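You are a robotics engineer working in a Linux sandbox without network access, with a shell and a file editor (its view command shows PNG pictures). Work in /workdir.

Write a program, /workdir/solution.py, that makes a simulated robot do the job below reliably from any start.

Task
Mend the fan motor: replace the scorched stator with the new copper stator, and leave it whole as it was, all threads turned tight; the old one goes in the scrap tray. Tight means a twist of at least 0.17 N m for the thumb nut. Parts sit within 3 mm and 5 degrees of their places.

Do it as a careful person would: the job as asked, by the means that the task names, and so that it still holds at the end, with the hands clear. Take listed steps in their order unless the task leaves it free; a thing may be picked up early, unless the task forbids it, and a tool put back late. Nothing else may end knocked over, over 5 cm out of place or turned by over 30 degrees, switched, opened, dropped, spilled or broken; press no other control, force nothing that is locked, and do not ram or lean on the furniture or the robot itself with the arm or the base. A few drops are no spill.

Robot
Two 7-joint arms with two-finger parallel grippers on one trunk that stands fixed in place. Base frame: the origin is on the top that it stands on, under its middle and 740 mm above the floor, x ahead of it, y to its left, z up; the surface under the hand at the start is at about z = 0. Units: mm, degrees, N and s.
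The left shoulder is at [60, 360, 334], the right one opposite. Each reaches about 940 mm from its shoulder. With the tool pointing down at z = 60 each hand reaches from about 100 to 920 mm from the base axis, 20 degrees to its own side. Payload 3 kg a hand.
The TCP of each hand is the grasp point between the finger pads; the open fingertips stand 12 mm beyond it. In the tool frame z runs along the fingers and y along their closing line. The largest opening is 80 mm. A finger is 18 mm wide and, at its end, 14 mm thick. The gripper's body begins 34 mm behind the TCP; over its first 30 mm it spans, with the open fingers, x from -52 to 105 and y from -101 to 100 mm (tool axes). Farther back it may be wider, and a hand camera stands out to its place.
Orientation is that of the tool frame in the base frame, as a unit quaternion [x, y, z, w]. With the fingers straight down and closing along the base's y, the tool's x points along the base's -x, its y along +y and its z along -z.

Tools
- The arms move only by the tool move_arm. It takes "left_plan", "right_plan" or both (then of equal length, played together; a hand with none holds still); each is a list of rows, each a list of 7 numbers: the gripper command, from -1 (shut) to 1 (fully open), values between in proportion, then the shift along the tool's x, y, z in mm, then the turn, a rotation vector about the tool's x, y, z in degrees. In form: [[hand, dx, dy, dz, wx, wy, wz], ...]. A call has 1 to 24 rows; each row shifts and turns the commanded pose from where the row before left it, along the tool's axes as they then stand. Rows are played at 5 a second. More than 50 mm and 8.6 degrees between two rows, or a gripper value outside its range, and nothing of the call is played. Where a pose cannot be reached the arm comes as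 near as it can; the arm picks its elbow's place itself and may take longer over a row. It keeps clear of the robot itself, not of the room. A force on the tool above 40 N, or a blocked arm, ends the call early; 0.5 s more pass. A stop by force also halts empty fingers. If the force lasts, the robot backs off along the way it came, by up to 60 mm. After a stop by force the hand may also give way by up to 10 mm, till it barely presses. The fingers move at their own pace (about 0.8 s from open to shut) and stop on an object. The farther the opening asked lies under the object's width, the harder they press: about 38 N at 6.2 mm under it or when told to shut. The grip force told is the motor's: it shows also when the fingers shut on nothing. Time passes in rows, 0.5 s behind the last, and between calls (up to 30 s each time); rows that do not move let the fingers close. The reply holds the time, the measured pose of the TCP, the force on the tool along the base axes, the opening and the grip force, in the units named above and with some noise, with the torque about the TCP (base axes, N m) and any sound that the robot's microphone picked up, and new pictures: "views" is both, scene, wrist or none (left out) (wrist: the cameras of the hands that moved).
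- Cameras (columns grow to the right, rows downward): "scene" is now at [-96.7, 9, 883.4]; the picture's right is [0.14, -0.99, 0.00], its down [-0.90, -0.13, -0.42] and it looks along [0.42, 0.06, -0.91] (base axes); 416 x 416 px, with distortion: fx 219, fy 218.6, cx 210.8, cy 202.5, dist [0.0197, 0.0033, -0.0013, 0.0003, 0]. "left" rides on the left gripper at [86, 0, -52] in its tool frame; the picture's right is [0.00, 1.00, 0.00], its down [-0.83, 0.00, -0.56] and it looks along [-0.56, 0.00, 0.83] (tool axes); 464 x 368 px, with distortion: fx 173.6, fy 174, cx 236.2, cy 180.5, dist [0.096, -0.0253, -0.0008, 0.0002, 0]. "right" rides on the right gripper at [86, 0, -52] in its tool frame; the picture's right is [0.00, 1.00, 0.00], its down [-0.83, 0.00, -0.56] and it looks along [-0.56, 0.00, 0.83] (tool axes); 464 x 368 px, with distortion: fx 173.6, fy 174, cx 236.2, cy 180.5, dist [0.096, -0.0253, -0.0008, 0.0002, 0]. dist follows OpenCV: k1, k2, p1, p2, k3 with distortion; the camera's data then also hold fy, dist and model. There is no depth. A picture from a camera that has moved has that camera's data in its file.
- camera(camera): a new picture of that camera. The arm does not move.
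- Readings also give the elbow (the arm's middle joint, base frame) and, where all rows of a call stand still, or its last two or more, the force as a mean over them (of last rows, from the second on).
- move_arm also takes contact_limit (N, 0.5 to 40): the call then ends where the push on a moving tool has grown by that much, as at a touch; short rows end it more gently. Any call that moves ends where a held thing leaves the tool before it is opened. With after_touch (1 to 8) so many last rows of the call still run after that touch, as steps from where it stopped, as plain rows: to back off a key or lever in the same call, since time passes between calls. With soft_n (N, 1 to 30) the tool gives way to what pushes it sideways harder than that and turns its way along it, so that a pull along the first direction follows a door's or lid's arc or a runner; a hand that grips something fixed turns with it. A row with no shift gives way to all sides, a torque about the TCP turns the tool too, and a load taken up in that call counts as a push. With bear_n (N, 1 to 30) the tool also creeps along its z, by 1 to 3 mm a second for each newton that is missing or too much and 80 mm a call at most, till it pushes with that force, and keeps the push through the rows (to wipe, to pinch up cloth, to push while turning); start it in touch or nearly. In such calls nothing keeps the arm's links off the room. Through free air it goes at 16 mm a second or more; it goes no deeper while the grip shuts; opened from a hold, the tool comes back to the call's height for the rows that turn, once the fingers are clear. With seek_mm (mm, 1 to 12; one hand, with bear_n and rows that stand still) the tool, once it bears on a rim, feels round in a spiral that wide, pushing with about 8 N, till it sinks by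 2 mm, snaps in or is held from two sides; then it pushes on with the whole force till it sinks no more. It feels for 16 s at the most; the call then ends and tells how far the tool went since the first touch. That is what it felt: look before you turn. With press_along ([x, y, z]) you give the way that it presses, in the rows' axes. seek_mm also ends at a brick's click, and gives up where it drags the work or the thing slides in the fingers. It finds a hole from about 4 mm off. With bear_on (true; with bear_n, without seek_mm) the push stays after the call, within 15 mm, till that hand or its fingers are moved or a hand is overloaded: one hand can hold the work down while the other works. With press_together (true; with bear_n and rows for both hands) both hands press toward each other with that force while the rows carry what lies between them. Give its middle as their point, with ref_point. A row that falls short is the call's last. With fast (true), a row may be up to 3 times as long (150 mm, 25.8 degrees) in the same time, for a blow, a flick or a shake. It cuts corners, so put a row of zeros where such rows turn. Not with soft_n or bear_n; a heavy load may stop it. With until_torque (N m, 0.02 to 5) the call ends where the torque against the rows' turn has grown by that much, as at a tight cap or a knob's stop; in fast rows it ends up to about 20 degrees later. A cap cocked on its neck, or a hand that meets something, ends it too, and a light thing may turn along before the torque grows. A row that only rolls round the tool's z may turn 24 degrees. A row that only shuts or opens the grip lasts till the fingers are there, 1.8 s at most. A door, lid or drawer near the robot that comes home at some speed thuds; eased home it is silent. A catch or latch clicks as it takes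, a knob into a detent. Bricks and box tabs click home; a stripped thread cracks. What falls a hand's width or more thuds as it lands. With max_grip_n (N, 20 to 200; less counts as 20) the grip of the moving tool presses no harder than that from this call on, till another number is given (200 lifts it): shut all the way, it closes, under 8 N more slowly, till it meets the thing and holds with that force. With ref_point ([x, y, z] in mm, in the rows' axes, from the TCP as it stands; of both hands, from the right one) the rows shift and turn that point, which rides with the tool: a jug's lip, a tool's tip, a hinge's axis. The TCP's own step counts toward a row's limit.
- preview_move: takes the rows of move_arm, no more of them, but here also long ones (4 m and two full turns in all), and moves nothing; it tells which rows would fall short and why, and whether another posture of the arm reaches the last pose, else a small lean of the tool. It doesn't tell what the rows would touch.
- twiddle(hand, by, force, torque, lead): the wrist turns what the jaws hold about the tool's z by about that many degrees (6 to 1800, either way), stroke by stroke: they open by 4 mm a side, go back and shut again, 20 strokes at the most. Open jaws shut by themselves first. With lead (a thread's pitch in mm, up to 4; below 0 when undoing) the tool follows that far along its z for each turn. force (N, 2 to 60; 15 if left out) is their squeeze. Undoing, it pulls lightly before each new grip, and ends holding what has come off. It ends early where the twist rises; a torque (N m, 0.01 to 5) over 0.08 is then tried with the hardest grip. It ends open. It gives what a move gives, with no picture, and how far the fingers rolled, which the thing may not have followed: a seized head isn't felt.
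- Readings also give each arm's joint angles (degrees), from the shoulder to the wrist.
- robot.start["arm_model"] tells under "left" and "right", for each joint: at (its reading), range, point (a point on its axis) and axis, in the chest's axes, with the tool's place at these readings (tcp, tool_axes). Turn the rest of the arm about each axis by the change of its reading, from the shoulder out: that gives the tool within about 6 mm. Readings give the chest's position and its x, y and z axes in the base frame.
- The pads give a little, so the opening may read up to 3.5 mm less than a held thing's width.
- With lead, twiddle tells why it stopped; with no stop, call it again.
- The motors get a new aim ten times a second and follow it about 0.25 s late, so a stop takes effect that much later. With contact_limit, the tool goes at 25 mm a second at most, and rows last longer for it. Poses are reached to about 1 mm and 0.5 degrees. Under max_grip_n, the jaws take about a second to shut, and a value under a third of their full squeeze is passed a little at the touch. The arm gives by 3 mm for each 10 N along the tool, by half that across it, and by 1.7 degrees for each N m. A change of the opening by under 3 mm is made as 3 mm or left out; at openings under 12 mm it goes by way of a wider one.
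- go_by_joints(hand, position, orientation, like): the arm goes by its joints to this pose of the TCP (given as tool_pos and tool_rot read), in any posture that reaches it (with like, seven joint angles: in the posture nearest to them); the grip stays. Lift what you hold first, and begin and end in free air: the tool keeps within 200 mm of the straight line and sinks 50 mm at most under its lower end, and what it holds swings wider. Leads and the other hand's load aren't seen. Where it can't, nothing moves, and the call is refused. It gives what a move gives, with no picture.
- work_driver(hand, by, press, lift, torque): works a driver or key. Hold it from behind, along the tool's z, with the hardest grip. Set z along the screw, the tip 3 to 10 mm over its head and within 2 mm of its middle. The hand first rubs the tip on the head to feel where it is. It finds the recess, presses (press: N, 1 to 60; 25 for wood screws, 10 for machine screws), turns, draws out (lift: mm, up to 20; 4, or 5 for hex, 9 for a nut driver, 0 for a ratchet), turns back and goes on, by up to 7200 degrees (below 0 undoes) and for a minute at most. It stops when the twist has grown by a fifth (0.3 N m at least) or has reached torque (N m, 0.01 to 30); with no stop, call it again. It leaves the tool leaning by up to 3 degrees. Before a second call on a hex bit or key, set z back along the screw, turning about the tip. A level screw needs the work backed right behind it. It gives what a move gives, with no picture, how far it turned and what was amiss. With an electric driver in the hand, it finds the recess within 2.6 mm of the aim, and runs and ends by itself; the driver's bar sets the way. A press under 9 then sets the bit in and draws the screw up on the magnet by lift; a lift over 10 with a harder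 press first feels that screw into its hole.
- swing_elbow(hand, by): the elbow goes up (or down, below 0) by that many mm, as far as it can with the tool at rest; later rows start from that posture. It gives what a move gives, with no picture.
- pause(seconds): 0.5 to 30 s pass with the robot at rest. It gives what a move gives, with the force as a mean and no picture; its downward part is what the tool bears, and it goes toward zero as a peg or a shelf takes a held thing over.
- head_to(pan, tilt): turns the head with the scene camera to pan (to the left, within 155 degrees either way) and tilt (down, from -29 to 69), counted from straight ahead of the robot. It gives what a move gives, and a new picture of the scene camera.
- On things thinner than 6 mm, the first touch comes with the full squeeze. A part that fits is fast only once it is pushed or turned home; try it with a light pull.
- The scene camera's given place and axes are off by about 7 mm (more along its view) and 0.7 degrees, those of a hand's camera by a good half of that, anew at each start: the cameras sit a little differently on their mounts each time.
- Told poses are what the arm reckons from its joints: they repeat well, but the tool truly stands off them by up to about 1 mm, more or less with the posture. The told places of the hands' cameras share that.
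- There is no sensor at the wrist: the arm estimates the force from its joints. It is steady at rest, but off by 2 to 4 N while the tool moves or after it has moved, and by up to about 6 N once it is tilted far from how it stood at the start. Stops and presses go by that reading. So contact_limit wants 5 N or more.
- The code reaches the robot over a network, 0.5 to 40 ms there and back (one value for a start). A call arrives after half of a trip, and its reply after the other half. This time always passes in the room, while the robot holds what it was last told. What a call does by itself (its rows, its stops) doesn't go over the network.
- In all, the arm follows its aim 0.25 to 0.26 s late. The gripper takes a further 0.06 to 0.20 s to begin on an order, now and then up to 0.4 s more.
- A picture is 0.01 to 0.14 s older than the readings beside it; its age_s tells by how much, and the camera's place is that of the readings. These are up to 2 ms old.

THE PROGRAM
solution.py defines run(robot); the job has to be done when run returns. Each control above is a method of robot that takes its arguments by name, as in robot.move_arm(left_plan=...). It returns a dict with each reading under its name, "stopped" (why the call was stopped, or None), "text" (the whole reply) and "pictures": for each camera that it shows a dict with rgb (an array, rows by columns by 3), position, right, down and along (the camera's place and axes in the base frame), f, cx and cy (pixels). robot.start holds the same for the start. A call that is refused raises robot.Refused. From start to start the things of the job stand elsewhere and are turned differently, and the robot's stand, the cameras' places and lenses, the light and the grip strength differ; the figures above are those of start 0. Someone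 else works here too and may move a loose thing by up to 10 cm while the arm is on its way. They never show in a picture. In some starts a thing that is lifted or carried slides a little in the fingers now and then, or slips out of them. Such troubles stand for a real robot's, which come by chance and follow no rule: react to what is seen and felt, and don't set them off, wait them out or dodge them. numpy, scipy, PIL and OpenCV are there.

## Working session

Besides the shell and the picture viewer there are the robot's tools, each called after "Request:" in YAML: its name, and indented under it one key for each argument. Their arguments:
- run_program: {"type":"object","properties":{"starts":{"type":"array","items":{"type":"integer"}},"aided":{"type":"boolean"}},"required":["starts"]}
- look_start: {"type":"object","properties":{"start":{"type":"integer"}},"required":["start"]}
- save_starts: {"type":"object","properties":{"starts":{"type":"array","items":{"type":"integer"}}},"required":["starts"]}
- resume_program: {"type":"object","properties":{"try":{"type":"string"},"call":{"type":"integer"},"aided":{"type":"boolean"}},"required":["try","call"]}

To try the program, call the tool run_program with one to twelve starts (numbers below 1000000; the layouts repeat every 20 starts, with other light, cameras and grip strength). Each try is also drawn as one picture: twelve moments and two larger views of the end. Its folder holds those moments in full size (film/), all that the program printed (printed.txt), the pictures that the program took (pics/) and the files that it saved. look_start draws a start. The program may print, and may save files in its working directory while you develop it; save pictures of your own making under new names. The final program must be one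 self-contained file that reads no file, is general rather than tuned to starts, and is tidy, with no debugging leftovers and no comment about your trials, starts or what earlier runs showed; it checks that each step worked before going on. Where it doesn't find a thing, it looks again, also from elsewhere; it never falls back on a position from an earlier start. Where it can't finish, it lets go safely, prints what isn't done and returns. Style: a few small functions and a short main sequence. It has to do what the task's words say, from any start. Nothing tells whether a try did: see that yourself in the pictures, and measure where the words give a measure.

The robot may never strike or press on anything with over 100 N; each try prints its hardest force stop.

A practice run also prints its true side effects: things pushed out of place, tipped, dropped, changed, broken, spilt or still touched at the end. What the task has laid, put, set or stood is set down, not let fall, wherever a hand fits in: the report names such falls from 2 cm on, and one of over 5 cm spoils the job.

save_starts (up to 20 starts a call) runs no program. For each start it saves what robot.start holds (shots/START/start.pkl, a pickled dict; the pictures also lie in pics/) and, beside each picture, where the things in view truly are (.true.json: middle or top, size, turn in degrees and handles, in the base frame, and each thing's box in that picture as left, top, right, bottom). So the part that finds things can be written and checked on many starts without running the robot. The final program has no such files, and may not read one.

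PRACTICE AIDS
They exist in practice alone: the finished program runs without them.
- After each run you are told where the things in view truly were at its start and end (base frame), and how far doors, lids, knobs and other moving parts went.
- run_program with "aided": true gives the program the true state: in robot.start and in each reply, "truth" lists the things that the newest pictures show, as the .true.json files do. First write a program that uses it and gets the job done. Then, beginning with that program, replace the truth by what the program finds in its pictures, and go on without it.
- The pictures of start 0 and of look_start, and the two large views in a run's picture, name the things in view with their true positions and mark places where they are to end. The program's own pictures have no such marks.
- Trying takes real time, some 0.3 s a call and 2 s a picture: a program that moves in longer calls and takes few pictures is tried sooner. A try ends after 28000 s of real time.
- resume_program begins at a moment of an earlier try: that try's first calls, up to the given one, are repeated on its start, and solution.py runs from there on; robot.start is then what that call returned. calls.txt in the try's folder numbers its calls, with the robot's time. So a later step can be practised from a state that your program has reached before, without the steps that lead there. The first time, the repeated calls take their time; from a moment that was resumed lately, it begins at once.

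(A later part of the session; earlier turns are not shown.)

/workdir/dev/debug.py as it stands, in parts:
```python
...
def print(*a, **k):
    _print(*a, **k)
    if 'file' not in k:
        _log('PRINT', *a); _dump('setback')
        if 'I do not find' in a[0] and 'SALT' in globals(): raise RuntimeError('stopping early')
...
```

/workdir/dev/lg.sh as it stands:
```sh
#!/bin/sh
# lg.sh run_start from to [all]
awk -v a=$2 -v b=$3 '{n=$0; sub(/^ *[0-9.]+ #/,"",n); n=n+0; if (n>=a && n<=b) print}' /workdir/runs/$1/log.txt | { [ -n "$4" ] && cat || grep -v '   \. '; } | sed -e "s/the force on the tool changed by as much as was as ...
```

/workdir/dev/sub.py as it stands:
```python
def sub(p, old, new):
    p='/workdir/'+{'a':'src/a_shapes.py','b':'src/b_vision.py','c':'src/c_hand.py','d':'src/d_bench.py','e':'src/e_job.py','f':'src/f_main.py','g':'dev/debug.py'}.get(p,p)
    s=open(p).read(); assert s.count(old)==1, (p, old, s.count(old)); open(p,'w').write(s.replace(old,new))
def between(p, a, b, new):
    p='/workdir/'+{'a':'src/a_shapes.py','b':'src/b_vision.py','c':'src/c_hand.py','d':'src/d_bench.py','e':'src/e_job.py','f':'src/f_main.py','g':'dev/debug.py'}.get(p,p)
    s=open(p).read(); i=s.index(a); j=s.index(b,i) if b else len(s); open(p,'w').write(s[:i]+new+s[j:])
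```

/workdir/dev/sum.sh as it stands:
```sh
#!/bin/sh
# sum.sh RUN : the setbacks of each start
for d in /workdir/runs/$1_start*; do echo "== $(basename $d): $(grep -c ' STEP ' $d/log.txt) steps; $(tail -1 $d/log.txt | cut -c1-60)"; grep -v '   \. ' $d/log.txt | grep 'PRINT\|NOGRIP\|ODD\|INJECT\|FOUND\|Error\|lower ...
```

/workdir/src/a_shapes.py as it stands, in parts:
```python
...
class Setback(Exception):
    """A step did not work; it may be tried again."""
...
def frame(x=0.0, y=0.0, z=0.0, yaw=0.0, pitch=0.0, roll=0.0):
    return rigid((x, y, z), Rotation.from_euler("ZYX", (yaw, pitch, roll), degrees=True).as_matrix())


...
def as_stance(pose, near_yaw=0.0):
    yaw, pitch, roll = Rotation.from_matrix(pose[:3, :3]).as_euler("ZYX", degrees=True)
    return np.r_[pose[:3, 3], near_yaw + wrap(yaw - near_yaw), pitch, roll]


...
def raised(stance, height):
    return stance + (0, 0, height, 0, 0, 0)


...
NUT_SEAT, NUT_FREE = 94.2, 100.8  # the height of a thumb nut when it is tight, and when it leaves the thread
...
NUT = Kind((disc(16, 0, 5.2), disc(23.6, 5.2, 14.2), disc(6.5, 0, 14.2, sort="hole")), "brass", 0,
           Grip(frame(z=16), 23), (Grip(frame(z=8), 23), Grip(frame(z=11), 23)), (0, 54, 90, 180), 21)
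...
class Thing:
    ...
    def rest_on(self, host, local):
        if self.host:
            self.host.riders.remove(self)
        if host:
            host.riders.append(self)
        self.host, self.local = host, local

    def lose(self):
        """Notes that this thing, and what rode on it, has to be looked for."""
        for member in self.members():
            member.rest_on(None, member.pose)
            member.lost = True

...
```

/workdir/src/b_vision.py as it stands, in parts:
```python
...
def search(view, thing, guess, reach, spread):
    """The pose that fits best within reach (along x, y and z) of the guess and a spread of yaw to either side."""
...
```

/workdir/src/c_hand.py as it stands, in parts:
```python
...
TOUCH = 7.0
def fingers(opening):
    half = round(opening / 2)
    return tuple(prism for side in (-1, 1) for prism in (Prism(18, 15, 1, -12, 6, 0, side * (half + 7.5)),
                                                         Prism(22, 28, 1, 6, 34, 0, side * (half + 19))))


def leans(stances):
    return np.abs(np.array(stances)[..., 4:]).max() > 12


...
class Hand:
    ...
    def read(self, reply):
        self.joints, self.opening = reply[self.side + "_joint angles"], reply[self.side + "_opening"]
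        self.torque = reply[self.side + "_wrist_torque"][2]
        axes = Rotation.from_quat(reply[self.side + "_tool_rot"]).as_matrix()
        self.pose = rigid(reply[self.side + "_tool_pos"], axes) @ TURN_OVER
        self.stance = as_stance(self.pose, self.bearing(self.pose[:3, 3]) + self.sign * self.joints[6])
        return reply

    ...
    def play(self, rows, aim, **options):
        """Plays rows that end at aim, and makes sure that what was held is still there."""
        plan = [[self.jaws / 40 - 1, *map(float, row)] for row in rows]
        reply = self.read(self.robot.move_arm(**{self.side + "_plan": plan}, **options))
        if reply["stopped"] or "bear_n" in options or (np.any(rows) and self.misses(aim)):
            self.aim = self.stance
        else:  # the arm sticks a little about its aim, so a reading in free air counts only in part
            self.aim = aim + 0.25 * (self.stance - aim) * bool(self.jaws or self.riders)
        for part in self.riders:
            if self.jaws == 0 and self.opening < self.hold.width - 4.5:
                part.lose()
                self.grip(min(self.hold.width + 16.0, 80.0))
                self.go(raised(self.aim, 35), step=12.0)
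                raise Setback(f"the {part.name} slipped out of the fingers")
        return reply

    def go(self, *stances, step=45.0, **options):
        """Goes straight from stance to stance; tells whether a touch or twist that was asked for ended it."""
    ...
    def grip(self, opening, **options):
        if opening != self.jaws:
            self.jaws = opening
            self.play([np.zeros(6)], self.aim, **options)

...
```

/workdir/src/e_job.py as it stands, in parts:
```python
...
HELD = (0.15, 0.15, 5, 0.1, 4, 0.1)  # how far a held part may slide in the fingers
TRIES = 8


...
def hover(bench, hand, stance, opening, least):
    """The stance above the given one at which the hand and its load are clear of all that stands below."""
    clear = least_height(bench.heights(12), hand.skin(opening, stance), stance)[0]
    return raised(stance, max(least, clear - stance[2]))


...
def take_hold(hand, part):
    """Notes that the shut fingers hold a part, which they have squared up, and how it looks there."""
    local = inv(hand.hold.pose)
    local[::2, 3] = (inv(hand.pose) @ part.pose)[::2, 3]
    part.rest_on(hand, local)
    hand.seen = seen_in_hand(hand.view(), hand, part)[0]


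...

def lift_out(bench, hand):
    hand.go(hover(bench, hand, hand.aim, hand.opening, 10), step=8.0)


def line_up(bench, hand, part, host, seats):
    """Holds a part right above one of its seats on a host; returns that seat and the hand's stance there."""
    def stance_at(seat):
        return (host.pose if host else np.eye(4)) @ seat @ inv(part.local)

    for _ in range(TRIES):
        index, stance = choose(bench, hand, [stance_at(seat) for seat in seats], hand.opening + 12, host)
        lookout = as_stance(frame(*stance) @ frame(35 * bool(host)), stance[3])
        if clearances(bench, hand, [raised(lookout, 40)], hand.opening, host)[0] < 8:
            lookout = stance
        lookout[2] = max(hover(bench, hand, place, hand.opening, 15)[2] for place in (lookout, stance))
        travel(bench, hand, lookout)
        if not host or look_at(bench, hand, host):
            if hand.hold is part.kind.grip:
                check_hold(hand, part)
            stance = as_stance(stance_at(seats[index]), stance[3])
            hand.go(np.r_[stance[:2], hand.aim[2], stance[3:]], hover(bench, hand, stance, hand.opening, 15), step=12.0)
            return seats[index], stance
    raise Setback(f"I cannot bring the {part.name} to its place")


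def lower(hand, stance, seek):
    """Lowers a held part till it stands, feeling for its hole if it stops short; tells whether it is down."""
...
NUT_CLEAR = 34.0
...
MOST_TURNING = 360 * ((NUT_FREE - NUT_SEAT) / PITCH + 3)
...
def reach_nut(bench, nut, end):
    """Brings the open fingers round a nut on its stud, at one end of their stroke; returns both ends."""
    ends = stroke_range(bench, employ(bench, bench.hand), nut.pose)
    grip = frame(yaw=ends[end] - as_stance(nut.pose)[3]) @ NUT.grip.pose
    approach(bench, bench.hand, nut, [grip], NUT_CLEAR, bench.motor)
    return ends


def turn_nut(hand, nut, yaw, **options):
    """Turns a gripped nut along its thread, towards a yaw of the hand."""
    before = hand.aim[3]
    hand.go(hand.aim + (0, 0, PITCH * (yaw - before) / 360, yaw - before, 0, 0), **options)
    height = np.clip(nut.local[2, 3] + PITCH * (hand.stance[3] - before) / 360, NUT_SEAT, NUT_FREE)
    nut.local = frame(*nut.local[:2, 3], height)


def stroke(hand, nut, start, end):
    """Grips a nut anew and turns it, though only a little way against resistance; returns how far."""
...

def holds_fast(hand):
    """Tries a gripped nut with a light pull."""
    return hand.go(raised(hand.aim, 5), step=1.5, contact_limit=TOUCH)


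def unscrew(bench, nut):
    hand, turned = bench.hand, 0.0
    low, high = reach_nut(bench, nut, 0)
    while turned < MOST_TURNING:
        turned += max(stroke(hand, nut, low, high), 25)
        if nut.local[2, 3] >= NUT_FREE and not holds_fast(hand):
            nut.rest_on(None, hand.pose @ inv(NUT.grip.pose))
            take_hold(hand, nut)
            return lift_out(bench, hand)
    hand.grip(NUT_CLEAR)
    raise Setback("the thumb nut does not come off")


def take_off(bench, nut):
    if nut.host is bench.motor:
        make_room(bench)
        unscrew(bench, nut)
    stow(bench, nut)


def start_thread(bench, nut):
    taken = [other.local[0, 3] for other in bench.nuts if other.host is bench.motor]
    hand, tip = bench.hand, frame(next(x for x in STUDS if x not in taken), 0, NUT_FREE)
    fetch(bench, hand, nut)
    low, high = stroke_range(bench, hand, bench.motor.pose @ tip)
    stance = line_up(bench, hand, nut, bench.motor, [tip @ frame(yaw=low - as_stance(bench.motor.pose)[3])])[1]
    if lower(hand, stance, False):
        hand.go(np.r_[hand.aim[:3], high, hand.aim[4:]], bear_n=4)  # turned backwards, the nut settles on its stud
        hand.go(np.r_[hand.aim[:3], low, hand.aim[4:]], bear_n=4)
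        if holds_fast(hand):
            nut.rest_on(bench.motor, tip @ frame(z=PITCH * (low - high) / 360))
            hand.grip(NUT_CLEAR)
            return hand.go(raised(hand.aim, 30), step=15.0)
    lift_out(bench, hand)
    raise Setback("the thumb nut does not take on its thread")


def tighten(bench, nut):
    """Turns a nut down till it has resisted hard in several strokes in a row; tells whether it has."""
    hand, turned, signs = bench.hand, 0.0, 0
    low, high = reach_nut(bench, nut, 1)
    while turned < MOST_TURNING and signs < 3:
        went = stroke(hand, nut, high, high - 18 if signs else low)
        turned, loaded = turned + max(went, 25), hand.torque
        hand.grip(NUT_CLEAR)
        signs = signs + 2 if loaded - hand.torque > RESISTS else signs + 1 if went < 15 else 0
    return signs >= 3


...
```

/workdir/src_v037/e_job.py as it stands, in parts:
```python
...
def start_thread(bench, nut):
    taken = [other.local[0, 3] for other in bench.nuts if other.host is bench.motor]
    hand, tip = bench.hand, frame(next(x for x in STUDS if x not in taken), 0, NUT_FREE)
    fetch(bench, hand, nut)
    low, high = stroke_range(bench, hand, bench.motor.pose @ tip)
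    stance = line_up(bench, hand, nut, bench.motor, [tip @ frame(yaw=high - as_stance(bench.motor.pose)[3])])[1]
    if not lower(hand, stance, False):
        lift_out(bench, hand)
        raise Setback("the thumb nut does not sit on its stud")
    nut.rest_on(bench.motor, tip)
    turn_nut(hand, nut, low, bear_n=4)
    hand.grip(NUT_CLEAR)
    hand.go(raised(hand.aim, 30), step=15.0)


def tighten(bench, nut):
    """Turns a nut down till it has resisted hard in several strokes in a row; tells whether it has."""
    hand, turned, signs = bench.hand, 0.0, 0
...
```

```bash
cd /workdir && cat > dev/t70.py <<'E'
import glob,re,collections,numpy as np
res=collections.defaultdict(list)
for f in sorted(glob.glob('runs/03[4-9]_start*/log.txt')+glob.glob('runs/04[01]_start*/log.txt')):
    L=open(f).read().split('\n')
    for i,l in enumerate(L):
        m=re.search(r'inhand (.*?) fit',l)
        if m and 'grip' in L[i-2] or (m and 'contact_limit' in L[i-2]):
            n=re.search(r'move.*F \[(.*?)\]',L[i+1])
            if n: res[m.group(1)].append((float(n.group(1).split(',')[2]),f[5:16],L[i+1].split()[1]))
for k,v in res.items():
    v.sort(); z=np.array([a[0] for a in v]); print(k,len(v),np.percentile(z,[0,5,50,95,100]).round(1),v[:3])
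E
python3 dev/t70.py; sed -n 1,246p src/a_shapes.py
```

```text
thumb nut 279 [-4.9 -3.2 -1.   0.8  2.2] [(-4.9, '041_start64', '#455'), (-4.7, '037_start43', '#445'), (-4.6, '041_start69', '#700')]
bracket 143 [-4.9 -3.7 -1.8 -0.1  0.8] [(-4.9, '036_start23', '#413'), (-4.7, '039_start99', '#266'), (-4.2, '037_start40', '#223')]
rotor 141 [-5.4 -4.2 -2.5 -0.4  0.8] [(-5.4, '040_start44', '#228'), (-5.0, '037_start43', '#311'), (-4.4, '035_start33', '#345')]
scorched stator 80 [-7.4 -5.5 -3.8 -2.  -0.3] [(-7.4, '039_start52', '#241'), (-6.0, '041_start69', '#565'), (-5.6, '037_start52', '#241')]
new stator 82 [-6.7 -5.5 -4.  -1.9 -1.3] [(-6.7, '037_start43', '#288'), (-5.9, '036_start38', '#290'), (-5.7, '036_start21', '#289')]
collar 4 [-2.  -1.8 -0.2  2.   2.3] [(-2.0, '037_start50', '#741'), (-0.5, '034_start12', '#520'), (0.1, '034_start17', '#599')]
"""Mend the fan motor: take it apart, swap its stator and put it together again.

Lengths are in mm and angles in degrees. A pose is a 4 x 4 matrix; a stance is a hand's x, y, z, yaw,
pitch and roll. A hand's own frame has z up, away from the fingertips, and its camera on the -x side.
"""
from collections import namedtuple
from contextlib import suppress
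from functools import cached_property, lru_cache
from itertools import chain, cycle, islice, product, takewhile

import cv2
import numpy as np
from numpy.linalg import inv, norm
from scipy.linalg import null_space
from scipy.ndimage import maximum_filter1d
from scipy.spatial.transform import Rotation


class Setback(Exception):
    """A step did not work; it may be tried again."""


class OutOfReach(Setback):
    """An arm cannot get to where it is to go."""


# ------------------------------------------------------------------ geometry

def frame(x=0.0, y=0.0, z=0.0, yaw=0.0, pitch=0.0, roll=0.0):
    return rigid((x, y, z), Rotation.from_euler("ZYX", (yaw, pitch, roll), degrees=True).as_matrix())


def rigid(position, axes):
    pose = np.tile(np.eye(4), (*np.shape(axes)[:-2], 1, 1))
    pose[..., :3, 3], pose[..., :3, :3] = position, axes
    return pose


def nudge(step):
    """The pose that shifts by step[:3] and turns by the rotation vector step[3:]."""
    return rigid(step[..., :3], Rotation.from_rotvec(step[..., 3:], degrees=True).as_matrix())


def as_step(pose):
    return np.r_[pose[:3, 3], Rotation.from_matrix(pose[:3, :3]).as_rotvec(degrees=True)]


def as_stance(pose, near_yaw=0.0):
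    yaw, pitch, roll = Rotation.from_matrix(pose[:3, :3]).as_euler("ZYX", degrees=True)
    return np.r_[pose[:3, 3], near_yaw + wrap(yaw - near_yaw), pitch, roll]


def apply(pose, points):
    """The points as a pose places them; for a stack of poses, a stack of such points."""
    return points @ pose[..., :3, :3].swapaxes(-1, -2) + (pose[:, None, :3, 3] if pose.ndim > 2 else pose[:3, 3])


def tilt_of(pose):
    return np.degrees(np.arccos(np.clip(pose[..., 2, 2], -1, 1)))


def spun(pose, yaw):
    """The pose turned about the vertical through its origin."""
    return rigid(pose[:3, 3], frame(yaw=yaw)[:3, :3] @ pose[:3, :3])


def raised(stance, height):
    return stance + (0, 0, height, 0, 0, 0)


def wrap(angle, period=360.0):
    return (angle + period / 2) % period - period / 2


# A shape is a tuple of upright prisms with rounded corners. A "hole" is cut out of those before it,
# and a "blunt" prism takes up room but shows no sharp edges.
Prism = namedtuple("Prism", "length width corner z0 z1 x y sort", defaults=(0.0, 0.0, "sharp"))


def disc(diameter, z0, z1, x=0.0, y=0.0, sort="sharp"):
    return Prism(diameter, diameter, diameter / 2, z0, z1, x, y, sort)


def outline(prism, spacing):
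    """Points round a prism and their outward normals, seen from above."""
    a, b, r = prism.length / 2 - prism.corner, prism.width / 2 - prism.corner, prism.corner
    n = max(int(1.6 * r / spacing), 3 if a + b == 0 else int(r > 1))
    points, normals = [], []
    for k, (sx, sy) in enumerate(((1, 1), (-1, 1), (-1, -1), (1, -1))):
        turn = (k + (np.arange(n) + 0.5) / max(n, 1)) * np.pi / 2
        arc = np.c_[np.cos(turn), np.sin(turn)]
        start, side = np.array([sx * a, sy * b]), np.array([-(sx + sy) * a, (sx - sy) * b])
        out = np.array([sx - sy, sx + sy]) / 2
        m = int(norm(side) / spacing)
        points += [start + r * arc, start + r * out + np.outer((np.arange(m) + 0.5) / max(m, 1), side)]
        normals += [arc, np.tile(out, (m, 1))]
    return np.vstack(points) + (prism.x, prism.y), np.vstack(normals)


def outside(prism, points):
    """How far points lie outside a prism (below 0: inside)."""
    dx = np.maximum(np.abs(points[..., 0] - prism.x) - (prism.length / 2 - prism.corner), 0)
    dy = np.maximum(np.abs(points[..., 1] - prism.y) - (prism.width / 2 - prism.corner), 0)
    dz = np.abs(points[..., 2] - (prism.z0 + prism.z1) / 2) - (prism.z1 - prism.z0) / 2
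    return np.maximum(np.sqrt(dx * dx + dy * dy) - prism.corner, dz)


def gaps(shape, points):
    return np.min([outside(prism, points) for prism in shape], axis=0)


def filled(shape, points):
    solid = np.zeros(points.shape[:-1], bool)
    for prism in shape:
        solid = solid & (outside(prism, points) > 0.2) if prism.sort == "hole" else solid | (outside(prism, points) < -0.2)
    return solid


@lru_cache(maxsize=None)
def skin(shape, spacing=3.5):
    """Points all over the outside of a shape."""
    points, rise = [], min(10, 3 * spacing)
    for prism in shape:
        rim = outline(prism, spacing)[0]
        x, y = np.meshgrid(*(np.arange(low, high, spacing) for low, high in zip(rim.min(0), rim.max(0))))
        face = np.c_[x.ravel(), y.ravel(), np.full(x.size, (prism.z0 + prism.z1) / 2)]
        face = face[outside(prism, face) < 0, :2]
        layers = [(rim, z) for z in np.linspace(prism.z0, prism.z1, 2 + int((prism.z1 - prism.z0) / rise))]
        points += [np.c_[xy, np.full(len(xy), z)] for xy, z in layers + [(face, prism.z0), (face, prism.z1)]]
    points = np.vstack(points)
    return points[filled(shape, points[:, None] + list(product((-0.6, 0.6), repeat=3))).any(1)]


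def middle_of(shape):
    return np.array([0, 0, max(prism.z1 for prism in shape) / 2])


def edges(shape, eye, spacing):
    """Points and directions of a shape's rims, and of its sides as they stand out for an eye."""
    points, ways = [], []
    for prism in (prism for prism in shape if prism.sort != "blunt"):
        rim, normal = outline(prism, spacing)
        for z in (prism.z0, prism.z1):
            points.append(np.c_[rim, np.full(len(rim), z)])
            ways.append(np.c_[-normal[:, 1], normal[:, 0], np.zeros(len(rim))])
        rim, ahead = outline(prism, 0.5)[0], np.array([prism.x, prism.y]) - eye[:2]
        bearing = np.arctan2((rim - eye[:2]) @ (-ahead[1], ahead[0]), (rim - eye[:2]) @ ahead)
        z = np.arange(prism.z0 + spacing / 2, prism.z1 - 1, spacing)
        if prism.sort == "sharp" and np.ptp(bearing) < 2.5:
            for k in (bearing.argmin(), bearing.argmax()):
                points.append(np.c_[np.tile(rim[k], (len(z), 1)), z])
                ways.append(np.tile((0.0, 0.0, 1.0), (len(z), 1)))
    return np.vstack(points), np.vstack(ways)


# ------------------------------------------------------------------ the things of the job

# Each shape stands on z = 0 and looks the same when turned by its period (0: it is round). A grip is a pose
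# of the hand on it and the width that the jaws then read; pinches are further grips for when it has fallen.
# Rolled about its x it can rest at each of its tilts, and settles there if let go within its sway of them.
Kind = namedtuple("Kind", "shape colour period grip pinches tilts sway", defaults=(None, (), (0,), 0))
Grip = namedtuple("Grip", "pose width")
STUDS = (-48.0, 48.0)
NUT_SEAT, NUT_FREE = 94.2, 100.8  # the height of a thumb nut when it is tight, and when it leaves the thread
BASE = Kind((Prism(124, 92, 2, 0, 15.3), *(Prism(23, 18, 0.5, 15.3, 21, x) for x in (-44.5, 44.5)),
             Prism(66.8, 66.8, 1, 15.3, 40), Prism(57.6, 57.6, 0.5, 35, 40, sort="hole"),
             disc(47.5, 15.3, 35, sort="hole"), disc(20, 15.3, 24), disc(9, 15.3, 24, sort="hole"),
             *(disc(10.3, 21, 88, x) for x in STUDS), *(disc(6, 88, 104, x) for x in STUDS)),
            "blue", 180, Grip(frame(z=108), 26))
STATOR = Kind((disc(47, 0, 39.5, sort="blunt"), Prism(56, 56, 5.6, 9.2, 31.7)), "copper", 90,
              Grip(frame(-10, 0, 27), 56), tuple(Grip(frame(z=z), 56) for z in (20, 27)), (0, 90), 15)
SCORCHED = STATOR._replace(colour="black")
ROTOR = Kind((disc(7.5, 0, 19), disc(30.4, 19, 39.7), disc(13.5, 39.7, 59), disc(44, 50, 51.5), disc(7.5, 59, 106)),
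             "grey", 0, Grip(frame(z=86), 8), (Grip(frame(z=29), 30), *(Grip(frame(z=z), 8) for z in (6, 74, 86, 96))), (0, 78))
COLLAR = Kind((disc(17.5, 0, 10.5), disc(8.8, 0, 10.5, sort="hole")), "brass", 0,
              Grip(frame(z=13.5), 17.5), (Grip(frame(z=5), 17.5), Grip(frame(z=8), 17.5)), (0, 90), 24)
BRACKET = Kind((*(Prism(8, 19, 0.5, 0, 30, x) for x in (-29, 29)), Prism(120, 40, 8.3, 30, 36), disc(26, 36, 48.5),
                disc(10, 30, 48.5, sort="hole"), *(disc(7.6, 30, 36, x, sort="hole") for x in STUDS)), "grey", 180,
               Grip(frame(z=35.5), 40),
               (Grip(frame(z=46, yaw=90), 26), *(Grip(frame(x, 0, 12, yaw=90), 8) for x in (-29, 29))), (0, 90, 180), 6)
NUT = Kind((disc(16, 0, 5.2), disc(23.6, 5.2, 14.2), disc(6.5, 0, 14.2, sort="hole")), "brass", 0,
           Grip(frame(z=16), 23), (Grip(frame(z=8), 23), Grip(frame(z=11), 23)), (0, 54, 90, 180), 21)
BLOCK = Kind((Prism(70.2, 70.2, 3.5, 0, 20), disc(9.4, 2, 20, sort="hole")), "tan", 90, Grip(frame(z=18), 70))
TRAY = Kind((Prism(115, 115, 3, 0, 22), Prism(109, 109, 1, 4, 22, sort="hole")), "red", 90, Grip(frame(0, 56, 20), 3))
LEAFLET = Kind((Prism(420, 304, 1, -1, 0),), "cream", 360, tilts=(60.5,))


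class Thing:
    """A thing that rests on the table, or on a host (another thing or a hand) with which it moves."""

    def __init__(self, name, kind, host=None, local=np.eye(4)):
        self.name, self.kind, self.host, self.riders, self.lost = name, kind, None, [], False
        self.rest_on(host, local)

    def rest_on(self, host, local):
        if self.host:
            self.host.riders.remove(self)
        if host:
            host.riders.append(self)
        self.host, self.local = host, local

    def lose(self):
        """Notes that this thing, and what rode on it, has to be looked for."""
        for member in self.members():
            member.rest_on(None, member.pose)
            member.lost = True

    @property
    def pose(self):
        return self.host.pose @ self.local if self.host else self.local

    @property
    def root(self):
        return self.host.root if isinstance(self.host, Thing) else self

    @property
    def radius(self):
        return norm(skin(self.kind.shape)[:, :2], axis=1).max()

    @property
    def middle(self):
        return apply(self.pose, middle_of(self.kind.shape))

    def members(self):
        return [self] + [member for rider in self.riders for member in rider.members()]

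    def skin(self, spacing=3.5):
        return np.vstack([apply(member.pose, skin(member.kind.shape, spacing)) for member in self.members()])

    def grounded(self, pose):
        """The pose, raised or lowered till the thing rests on the table."""
        return frame(z=-apply(pose, skin(self.kind.shape))[:, 2].min()) @ pose

    def seen_edges(self, eye, spacing):
        """The edges of this thing and its riders that an eye sees, all in this thing's frame."""
        places = {member: inv(self.pose) @ member.pose for member in self.root.members()}
        found = [(places[member], *edges(member.kind.shape, apply(inv(places[member]), eye), spacing))
                 for member in self.members()]
        points = np.vstack([apply(place, points) for place, points, _ in found])
        ways = np.vstack([ways @ place[:3, :3].T for place, _, ways in found])
        for steps in (np.r_[1.0, 2.0, 4.0], np.r_[3.0, 5:12, 12:100:2.5]):
            sight = (eye - points) / norm(eye - points, axis=1, keepdims=True)
            rays = points[:, None] + sight[:, None] * steps[:, None]
            hidden = [filled(member.kind.shape, apply(inv(place), rays)).any(1) for member, place in places.items()]
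            points, ways = points[~np.any(hidden, axis=0)], ways[~np.any(hidden, axis=0)]
        return points, ways
```

```bash
cd /workdir && cp -r src src_v041 && cat > /tmp/p.py <<'E'
import sys; sys.path.insert(0,'dev')
from sub import *
between('e', 'def lift_out(', 'def line_up(', '''def lift_out(bench, hand):
    """Lifts what a hand holds clear, unless it sticks so fast that the motor comes up with it."""
    start = hand.aim
    hand.go(raised(start, 10), step=8.0)
    if hand.load > HEAVIEST and not leans(start):
        hand.go(start, step=4.0)
        hand.abandon("sticks fast")
    hand.go(hover(bench, hand, hand.aim, hand.opening, 0), step=8.0)


''')
sub('e', '''TRIES = 8
''', '''HEAVIEST = 12.0  # N; more than any one part weighs, and less than the motor
TRIES = 8
''')
sub('c', '''        self.torque = reply[self.side + "_wrist_torque"][2]
''', '''        self.load, self.torque = -reply[self.side + "_contact_force"][2], reply[self.side + "_wrist_torque"][2]
''')
sub('c', '''        for part in self.riders:
            if self.jaws == 0 and self.opening < self.hold.width - 4.5:
                part.lose()
                self.grip(min(self.hold.width + 16.0, 80.0))
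                self.go(raised(self.aim, 35), step=12.0)
                raise Setback(f"the {part.name} slipped out of the fingers")
        return reply
''', '''        if self.riders and self.jaws == 0 and self.opening < self.hold.width - 4.5:
            self.abandon("slipped out of the fingers")
        return reply

    def abandon(self, why):
        """Opens the fingers and rises from the part that they held, which has to be looked for anew."""
        part = self.riders[0]
        part.lose()
        self.grip(min(self.hold.width + 16.0, 80.0))
        self.go(raised(self.aim, 35), step=12.0)
        raise Setback(f"the {part.name} {why}")
''')
between('e', 'def unscrew(', 'def take_off(', '''def comes_free(hand, nut):
    """Tries a gripped nut with a light pull; tells whether it has come away in the fingers."""
    if not hand.go(raised(hand.aim, 5), step=1.5, contact_limit=TOUCH):
        nut.rest_on(None, hand.pose @ inv(NUT.grip.pose))
        take_hold(hand, nut)
    return nut.host is hand


def unscrew(bench, nut):
    hand, turned = bench.hand, 0.0
    low, high = reach_nut(bench, nut, 0)
    while turned < MOST_TURNING:
        turned += max(stroke(hand, nut, low, high), 25)
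        if nut.local[2, 3] >= NUT_FREE and comes_free(hand, nut):
            return lift_out(bench, hand)
    hand.grip(NUT_CLEAR)
    raise Setback("the thumb nut does not come off")


''')
between('e', 'def holds_fast(', 'def comes_free(', '')
between('e', '    stance = line_up(bench, hand, nut, bench.motor', 'def tighten(', '''    stance = line_up(bench, hand, nut, bench.motor, [tip @ frame(yaw=high - as_stance(bench.motor.pose)[3])])[1]
    if lower(hand, stance, False):
        nut.rest_on(bench.motor, tip)
        turn_nut(hand, nut, low, bear_n=4)
        if not comes_free(hand, nut):
            hand.grip(NUT_CLEAR)
            return hand.go(raised(hand.aim, 30), step=15.0)
    lift_out(bench, hand)
    raise Setback("the thumb nut does not take on its thread")


''')
E
python3 /tmp/p.py; cat dev/sub.py; grep -n 'holds_fast' src/*.py dev/debug.py dev/inject*; sed -n '/^def stroke(/,/^def tighten/p' src/e_job.py
```

```text
def sub(p, old, new):
    p='/workdir/'+{'a':'src/a_shapes.py','b':'src/b_vision.py','c':'src/c_hand.py','d':'src/d_bench.py','e':'src/e_job.py','f':'src/f_main.py','g':'dev/debug.py'}.get(p,p)
    s=open(p).read(); assert s.count(old)==1, (p, old, s.count(old)); open(p,'w').write(s.replace(old,new))
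def between(p, a, b, new):
    p='/workdir/'+{'a':'src/a_shapes.py','b':'src/b_vision.py','c':'src/c_hand.py','d':'src/d_bench.py','e':'src/e_job.py','f':'src/f_main.py','g':'dev/debug.py'}.get(p,p)
    s=open(p).read(); i=s.index(a); j=s.index(b,i) if b else len(s); open(p,'w').write(s[:i]+new+s[j:])
def stroke(hand, nut, start, end):
    """Grips a nut anew and turns it, though only a little way against resistance; returns how far."""
    aim, last_bit = np.r_[(nut.pose @ NUT.grip.pose)[:3, 3], start, 0, 0], 10 * np.sign(end - start)
    hand.grip(NUT_CLEAR)
    hand.go(aim)
    shut_on(hand, nut, NUT.grip)
    pulled = hand.stance - aim
    turn_nut(hand, nut, end - last_bit, until_torque=RESISTS)
    turn_nut(hand, nut, hand.aim[3] + last_bit)
    # The nut draws the hand to where its stud truly is.
    nut.root.local = frame(*0.35 * (pulled + hand.stance - aim)[:2]) @ nut.root.local
    return abs(hand.stance[3] - start)


def comes_free(hand, nut):
    """Tries a gripped nut with a light pull; tells whether it has come away in the fingers."""
    if not hand.go(raised(hand.aim, 5), step=1.5, contact_limit=TOUCH):
        nut.rest_on(None, hand.pose @ inv(NUT.grip.pose))
        take_hold(hand, nut)
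    return nut.host is hand


def unscrew(bench, nut):
    hand, turned = bench.hand, 0.0
    low, high = reach_nut(bench, nut, 0)
    while turned < MOST_TURNING:
        turned += max(stroke(hand, nut, low, high), 25)
        if nut.local[2, 3] >= NUT_FREE and comes_free(hand, nut):
            return lift_out(bench, hand)
    hand.grip(NUT_CLEAR)
    raise Setback("the thumb nut does not come off")


def take_off(bench, nut):
    if nut.host is bench.motor:
        make_room(bench)
        unscrew(bench, nut)
    stow(bench, nut)


def start_thread(bench, nut):
    taken = [other.local[0, 3] for other in bench.nuts if other.host is bench.motor]
    hand, tip = bench.hand, frame(next(x for x in STUDS if x not in taken), 0, NUT_FREE)
    fetch(bench, hand, nut)
    low, high = stroke_range(bench, hand, bench.motor.pose @ tip)
    stance = line_up(bench, hand, nut, bench.motor, [tip @ frame(yaw=high - as_stance(bench.motor.pose)[3])])[1]
    if lower(hand, stance, False):
        nut.rest_on(bench.motor, tip)
        turn_nut(hand, nut, low, bear_n=4)
        if not comes_free(hand, nut):
            hand.grip(NUT_CLEAR)
            return hand.go(raised(hand.aim, 30), step=15.0)
    lift_out(bench, hand)
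    raise Setback("the thumb nut does not take on its thread")


def tighten(bench, nut):
```

```bash
cd /workdir && N=30 W=200 dev/sum.sh 041 | grep -A14 'start42' | head -20; grep -A3 -B6 'lower True' runs/041_start42/log.txt | tail -22 | sed -e "s/the force on the tool changed by as much as was asked; the commanded.*/TOUCH/" -e 's/  */ /g' -e 's/, / /g' | cut -c1-170
```

```text
== 041_start42: 12 steps; 1192.8 #647 END cpu 168
 354.3 #220 ! the rotor slipped out of the fingers.
 400.8 #241 FOUND rotor motor [0 0 71] tilt 0 fit 0.48 err [0.9 1.3 0.5] yaw 0 tilt 0
 449.7 #250 FOUND collar rotor [0 0 82] tilt 0 fit 0.67 err [-0.1 0.3 0.5] yaw 0 tilt 0
 653.8 #350 ! the right hand has no room at [379. -92.].
 685.2 #363 ! the fingers did not close on the new stator.
 761.3 #390 FOUND new stator None [136 -77 18] tilt 0 fit 0.53 err [ 1. 1.1 -0.9] yaw -0.7 tilt 0
== 041_start60: 12 steps;  906.7 #561 END cpu 39
== 041_start61: 12 steps;  967.5 #574 END cpu 68
 101.7 #41 ODD new stator 56 [163 -1 26 63 25 0] o 56 rest 0
 137.4 #63 FOUND new stator None [-180 -11 18] tilt 0 fit 0.63 err [ 0.1 0.1 -1.3] yaw 0.2 tilt 0
== 041_start62: 12 steps;  895.2 #558 END cpu 36
== 041_start63: 12 steps;  961.2 #554 END cpu 69
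 470.9 #274 ! the new stator is not where it was.
 554.4 #303 FOUND new stator None [-75 -210 18] tilt 0 fit 0.58 err [-0.5 0.9 -1. ] yaw 0.1 tilt 0
--
 911.5 #477 spot motor True [0.55] [329.5 25.6 1. -59.8] err [0.5 0.6 1. ] yaw 0.2 tilt 0
 912.4 #478 . r move 1 {'views': 'wrist'} [339.4 59.9 147.2 -12.1 -0.0 -0.2] o 23.0 F [-1.4 0.3 1.0] Tz 0.18 q [79 11 -22 136 7 33 63] 
 912.4 #478 inhand thumb nut fit 0.68 seen [ -0.2 0.3 -16.2 0. 2.2 0. ] kept [ 0.4 0. -16.4 0. 0. 0. ] err [-0.2 -0.2 -0.2] yaw 0.0 tilt 0
 914.0 #479 . r move 5 [305.4 67.2 133.7 -12.2 0.4 0.1] o 23.0 F [-1.0 0.9 2.4] Tz 0.04 q [84 11 -23 138 9 30 65] 
 916.6 #480 . r move 11 {'contact_limit': 7.0} [304.6 67.3 119.6 -12.2 0.4 0.1] o 23.0 F [0.2 -0.3 3.2] Tz 0.24 q [83 13 -22 138 11 29 64] ["stopped in row 11 (right hand
 917.8 #481 . r move 4 {'contact_limit': 7.0} [304.4 66.5 117.3 -12.2 -0.1 0.1] o 23.0 F [-0.3 -0.3 0.4] Tz 0.18 q [83 13 -22 139 10 28 64] ["stopped in row 4 (right hand
 917.8 #481 lower True [-0.5 -0.6 -0.9 0.1 -0.1 0.1]
 921.2 #482 . r move 10 {'bear_n': 4} [305.2 66.6 117.1 -137.4 -0.0 0.4] o 23.0 F [-2.3 -3.0 2.5] Tz 0.04 q [42 13 16 138 -8 28 -156] 
 924.7 #483 . r move 10 {'bear_n': 4} [304.2 66.5 116.3 -12.6 0.1 0.2] o 23.0 F [-4.7 -1.8 2.0] Tz 0.18 q [71 13 -10 139 5 27 69] 
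 926.0 #484 . r move 4 {'contact_limit': 7.0} [304.2 66.5 116.3 -12.6 0.1 0.2] o 23.0 F [-5.1 -2.7 1.8] Tz 0.17 q [71 13 -10 139 5 27 69] ["stopped in row 4 (right hand):
--
1055.7 #564 spot motor True [0.59] [330. 26. 0.9 -60.3] err [1. 1. 0.9] yaw -0.3 tilt 0
1056.7 #565 . r move 1 {'views': 'wrist'} [384.4 -29.6 131.0 -22.7 -0.1 0.0] o 21.2 F [-0.4 0.3 1.8] Tz 0.13 q [95 10 -47 144 16 29 56] 
1056.7 #565 inhand thumb nut fit 0.72 seen [ -0.5 0.4 -21.5 0. 1.4 0.1] kept [ 0. 0. -16.1 0. 0. 0. ] err [-0.6 0.4 5.9] yaw 0.0 tilt 0
1058.0 #566 . r move 4 [353.2 -16.0 138.6 -23.0 -1.6 -0.2] o 21.2 F [-0.8 0.9 2.2] Tz -0.04 q [100 6 -49 146 7 28 67] 
1060.4 #567 . r move 11 {'contact_limit': 7.0} [353.8 -16.6 125.5 -23.0 -1.6 -0.2] o 21.2 F [-1.6 0.4 3.4] Tz 0.21 q [98 9 -46 146 12 26 64] ["stopped in row 9 (right han
1061.6 #568 . r move 4 {'contact_limit': 7.0} [353.0 -15.8 124.6 -23.0 -1.6 -0.2] o 21.2 F [-1.7 0.4 3.4] Tz 0.35 q [98 9 -46 146 12 26 64] ["stopped in row 3 (right hand
1061.6 #568 lower True [-0.5 0.4 1.2 -0.1 0.2 -0.1]
1065.0 #569 . r move 10 {'bear_n': 4} [353.8 -16.0 122.1 -147.8 -1.0 -0.2] o 22.0 F [0.6 1.3 3.9] Tz 0.21 q [59 7 -9 146 3 27 -165] 
1068.4 #570 . r move 10 {'bear_n': 4} [352.6 -16.1 121.4 -23.4 -0.9 -0.3] o 21.2 F [-3.5 -0.6 2.3] Tz 0.18 q [76 7 -25 146 5 26 69] 
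1069.7 #571 . r move 4 {'contact_limit': 7.0} [352.6 -16.2 121.4 -23.2 -0.9 -0.3] o 21.2 F [0.2 -0.4 1.7] Tz 0.17 q [76 7 -25 146 5 26 69] ["stopped in row 4 (right hand)
```

```bash
cd /workdir && W=175 dev/lg.sh 041_start42 332 366 all
```

```text
 617.8 #332 l move 2 [337.1 -129.2 42.6 -45.2 0.0 0.1] o 55.8 F [-0.3 -1.7 -2.5] Tz 0.05 q [61 31 -1 123 1 25 14] 
 620.6 #333 l move 11 cl [337.2 -129.5 26.5 -45.2 0.0 0.0] o 55.8 F [0.2 -0.8 -2.1] Tz -0.08 q [61 33 0 122 1 23 14] ["stopped in row 11: TOUCH
 621.8 #334 l move 3 cl [337.2 -129.6 26.4 -44.9 -0.1 0.0] o 55.8 F [0.2 -0.6 -2.9] Tz 0.01 q [61 33 0 122 1 23 14] ["stopped in row 3: TOUCH
 621.8 #334 lower True [-0. -0.4 -0.8 0.1 -0.1 0. ]
 622.7 #335 l move 1 [337.3 -129.7 26.5 -44.9 -0.1 0.0] o 67.7 F [-0.1 -0.6 -0.1] Tz -0.03 q [61 33 0 122 1 23 14] 
 624.1 #336 l move 4 [337.0 -129.0 70.8 -44.9 -0.1 0.0] o 67.7 F [-0.4 -0.2 -1.2] Tz -0.11 q [61 27 0 124 0 28 15] 
 624.8 #337 l move 1 pic [337.0 -129.2 70.9 -44.9 -0.1 0.0] o 67.7 F [-0.5 -0.4 -1.1] Tz -0.11 q [61 27 0 124 0 28 15] 
 624.8 #337 spot new stator True [0.7] [ 344.2 -135.7 -0.7 -44.8] err [ 0.2 0.3 -0.7] yaw -0.8 tilt 0
 626.2 #338 l move 4 [337.1 -129.0 150.7 -44.9 -0.3 -0.0] o 67.7 F [-0.9 -1.1 -1.3] Tz 0.02 q [61 17 0 124 0 37 15] 
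 631.4 #339 l move 23 [269.4 0.1 399.7 -104.8 0.1 -0.1] o 67.7 F [0.3 -1.3 0.9] Tz -0.1 q [56 -25 3 134 1 71 -46] 
 634.4 #340 l go_b 0 {'hand': 'left'} [467.7 469.7 744.2 -30.1 -0.1 -0.1] o 67.7 F [-0.6 -1.0 -0.8] Tz 0.07 q [49 0 -63 52 0 127 -44] 
 637.4 #341 r go_b 0 {'hand': 'right'} [270.6 -0.2 400.0 104.5 0.0 -0.2] o 19.4 F [0.3 -0.7 2.5] Tz 0.2 q [58 -25 1 134 0 70 -45] 
 638.7 #343 r move 1 [270.5 -0.3 399.6 105.0 -0.1 -0.1] o 78.1 F [-0.3 -0.2 2.7] Tz 0.09 q [58 -25 1 134 0 70 -45] 
 644.2 #344 r move 24 [336.4 -143.4 100.9 45.2 0.1 0.3] o 78.1 F [-0.2 0.3 2.2] Tz 0.26 q [40 -1 -2 164 0 16 -7] 
 644.9 #345 r move 1 [336.6 -143.0 76.4 45.2 0.2 0.2] o 78.1 F [-0.9 -0.2 2.5] Tz 0.25 q [40 4 -1 164 1 11 -8] 
 645.6 #346 r move 1 pic [336.4 -143.1 76.5 45.3 0.0 0.3] o 78.1 F [-0.9 -0.3 2.6] Tz 0.25 q [40 4 -1 164 1 11 -8] 
 645.6 #346 spot new stator True [0.26 0.24] [ 344.2 -135.7 -0.7 -44.8] err [ 0.2 0.3 -0.7] yaw -0.8 tilt 0
 647.1 #347 r move 1 [336.9 -142.9 61.7 45.2 0.2 0.2] o 78.1 F [-1.1 0.9 2.5] Tz 0.14 q [40 7 -1 163 2 8 -9] 
 649.5 #348 r move 9 cl [336.2 -143.6 25.7 45.3 0.1 -0.3] o 78.1 F [0.1 -0.1 1.6] Tz 0.13 q [40 16 -1 161 2 2 -8] 
 650.2 #349 r move 1 pic [336.4 -143.4 25.9 45.3 0.1 -0.3] o 78.1 F [0.4 -0.1 2.1] Tz 0.08 q [40 16 -1 161 2 1 -8] 
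 650.2 #349 spot new stator True [0.46 0.49] [ 383.9 -101.2 0.5 -61.1] err [39.9 34.8 0.5] yaw -17.1 tilt 0
 653.8 #350 r move 6 cl [336.2 -143.0 56.0 45.3 0.1 -0.3] o 78.1 F [-1.2 -0.1 0.4] Tz 0.07 q [41 9 -2 163 1 7 -7] 
 653.8 #350 PRINT Trying again: the right hand has no room at [379. -92.].
 655.4 #351 r move 5 [336.1 -143.2 150.4 45.3 0.1 -0.3] o 78.1 F [-0.3 -0.4 1.4] Tz 0.05 q [41 -12 -3 164 -2 27 -5] 
 660.6 #352 r move 23 [269.9 -0.3 400.5 104.5 -0.2 -0.0] o 78.1 F [0.0 1.8 2.3] Tz 0.21 q [58 -25 0 134 0 70 -45] 
 663.6 #353 r go_b 0 {'hand': 'right'} [468.2 -469.5 744.5 30.1 -0.1 -0.0] o 78.1 F [0.6 -0.7 2.4] Tz 0.18 q [52 0 -67 51 0 127 -45] 
 666.8 #354 r go_b 0 {'hand': 'right'} [269.5 0.1 399.5 105.0 0.1 -0.1] o 78.1 F [0.8 -0.6 2.6] Tz 0.21 q [58 -25 1 134 0 70 -45] 
 670.4 #356 r move 1 [269.8 0.1 399.8 104.8 0.1 -0.1] o 70.2 F [0.8 -0.6 2.5] Tz 0.22 q [58 -25 1 134 0 70 -45] 
 677.4 #357 r move 24 [363.8 -111.6 84.7 28.6 -30.3 0.2] o 70.2 F [-0.3 -0.9 1.9] Tz 0.1 q [-50 -39 112 153 134 20 -86] 
 678.1 #358 r move 1 [363.9 -112.0 62.7 28.6 -30.2 0.1] o 70.2 F [-1.4 -0.6 2.1] Tz 0.1 q [-52 -44 116 152 138 24 -86] 
 679.2 #359 r move 3 cl [364.1 -112.0 52.6 28.7 -30.2 0.2] o 70.2 F [-1.4 0.2 1.2] Tz 0.19 q [-53 -46 118 151 139 25 -86] 
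 681.5 #360 r move 9 cl [374.5 -106.1 30.7 28.7 -29.7 0.1] o 70.2 F [-1.4 0.0 2.8] Tz 0.09 q [-58 -50 122 148 141 27 -86] 
 682.2 #361 r move 1 [374.5 -106.0 30.9 28.7 -29.7 0.1] o 70.2 F [-1.4 -0.1 2.8] Tz 0.06 q [-58 -50 122 148 141 27 -86] 
 683.9 #362 r move 1 grip [375.3 -105.9 30.7 28.7 -30.0 -0.0] o 0.0 F [-0.4 0.1 4.3] Tz 0.13 q [-58 -51 122 148 141 27 -86] 
 685.2 #363 r move 1 [375.2 -106.0 30.5 28.6 -29.9 0.0] o 70.2 F [-1.3 -0.5 3.3] Tz 0.12 q [-58 -51 122 148 141 27 -86] 
 685.2 #363 PRINT Trying again: the fingers did not close on the new stator.
 687.0 #364 r move 6 [374.4 -106.9 149.7 28.6 -29.8 0.1] o 70.2 F [0.0 0.0 0.5] Tz -0.02 q [-40 -22 98 154 118 6 -82] 
 689.6 #365 r move 9 [374.2 -105.9 220.0 28.8 -0.3 0.1] o 70.2 F [0.5 -0.6 1.9] Tz 0.09 q [-27 -35 68 150 42 52 -21] 
 692.3 #366 r go_b 0 {'hand': 'right'} [374.9 -105.9 219.7 28.7 0.2 0.2] o 70.2 F [-0.1 0.1 1.3] Tz 0.22 q [38 -14 0 153 0 41 9] 
```

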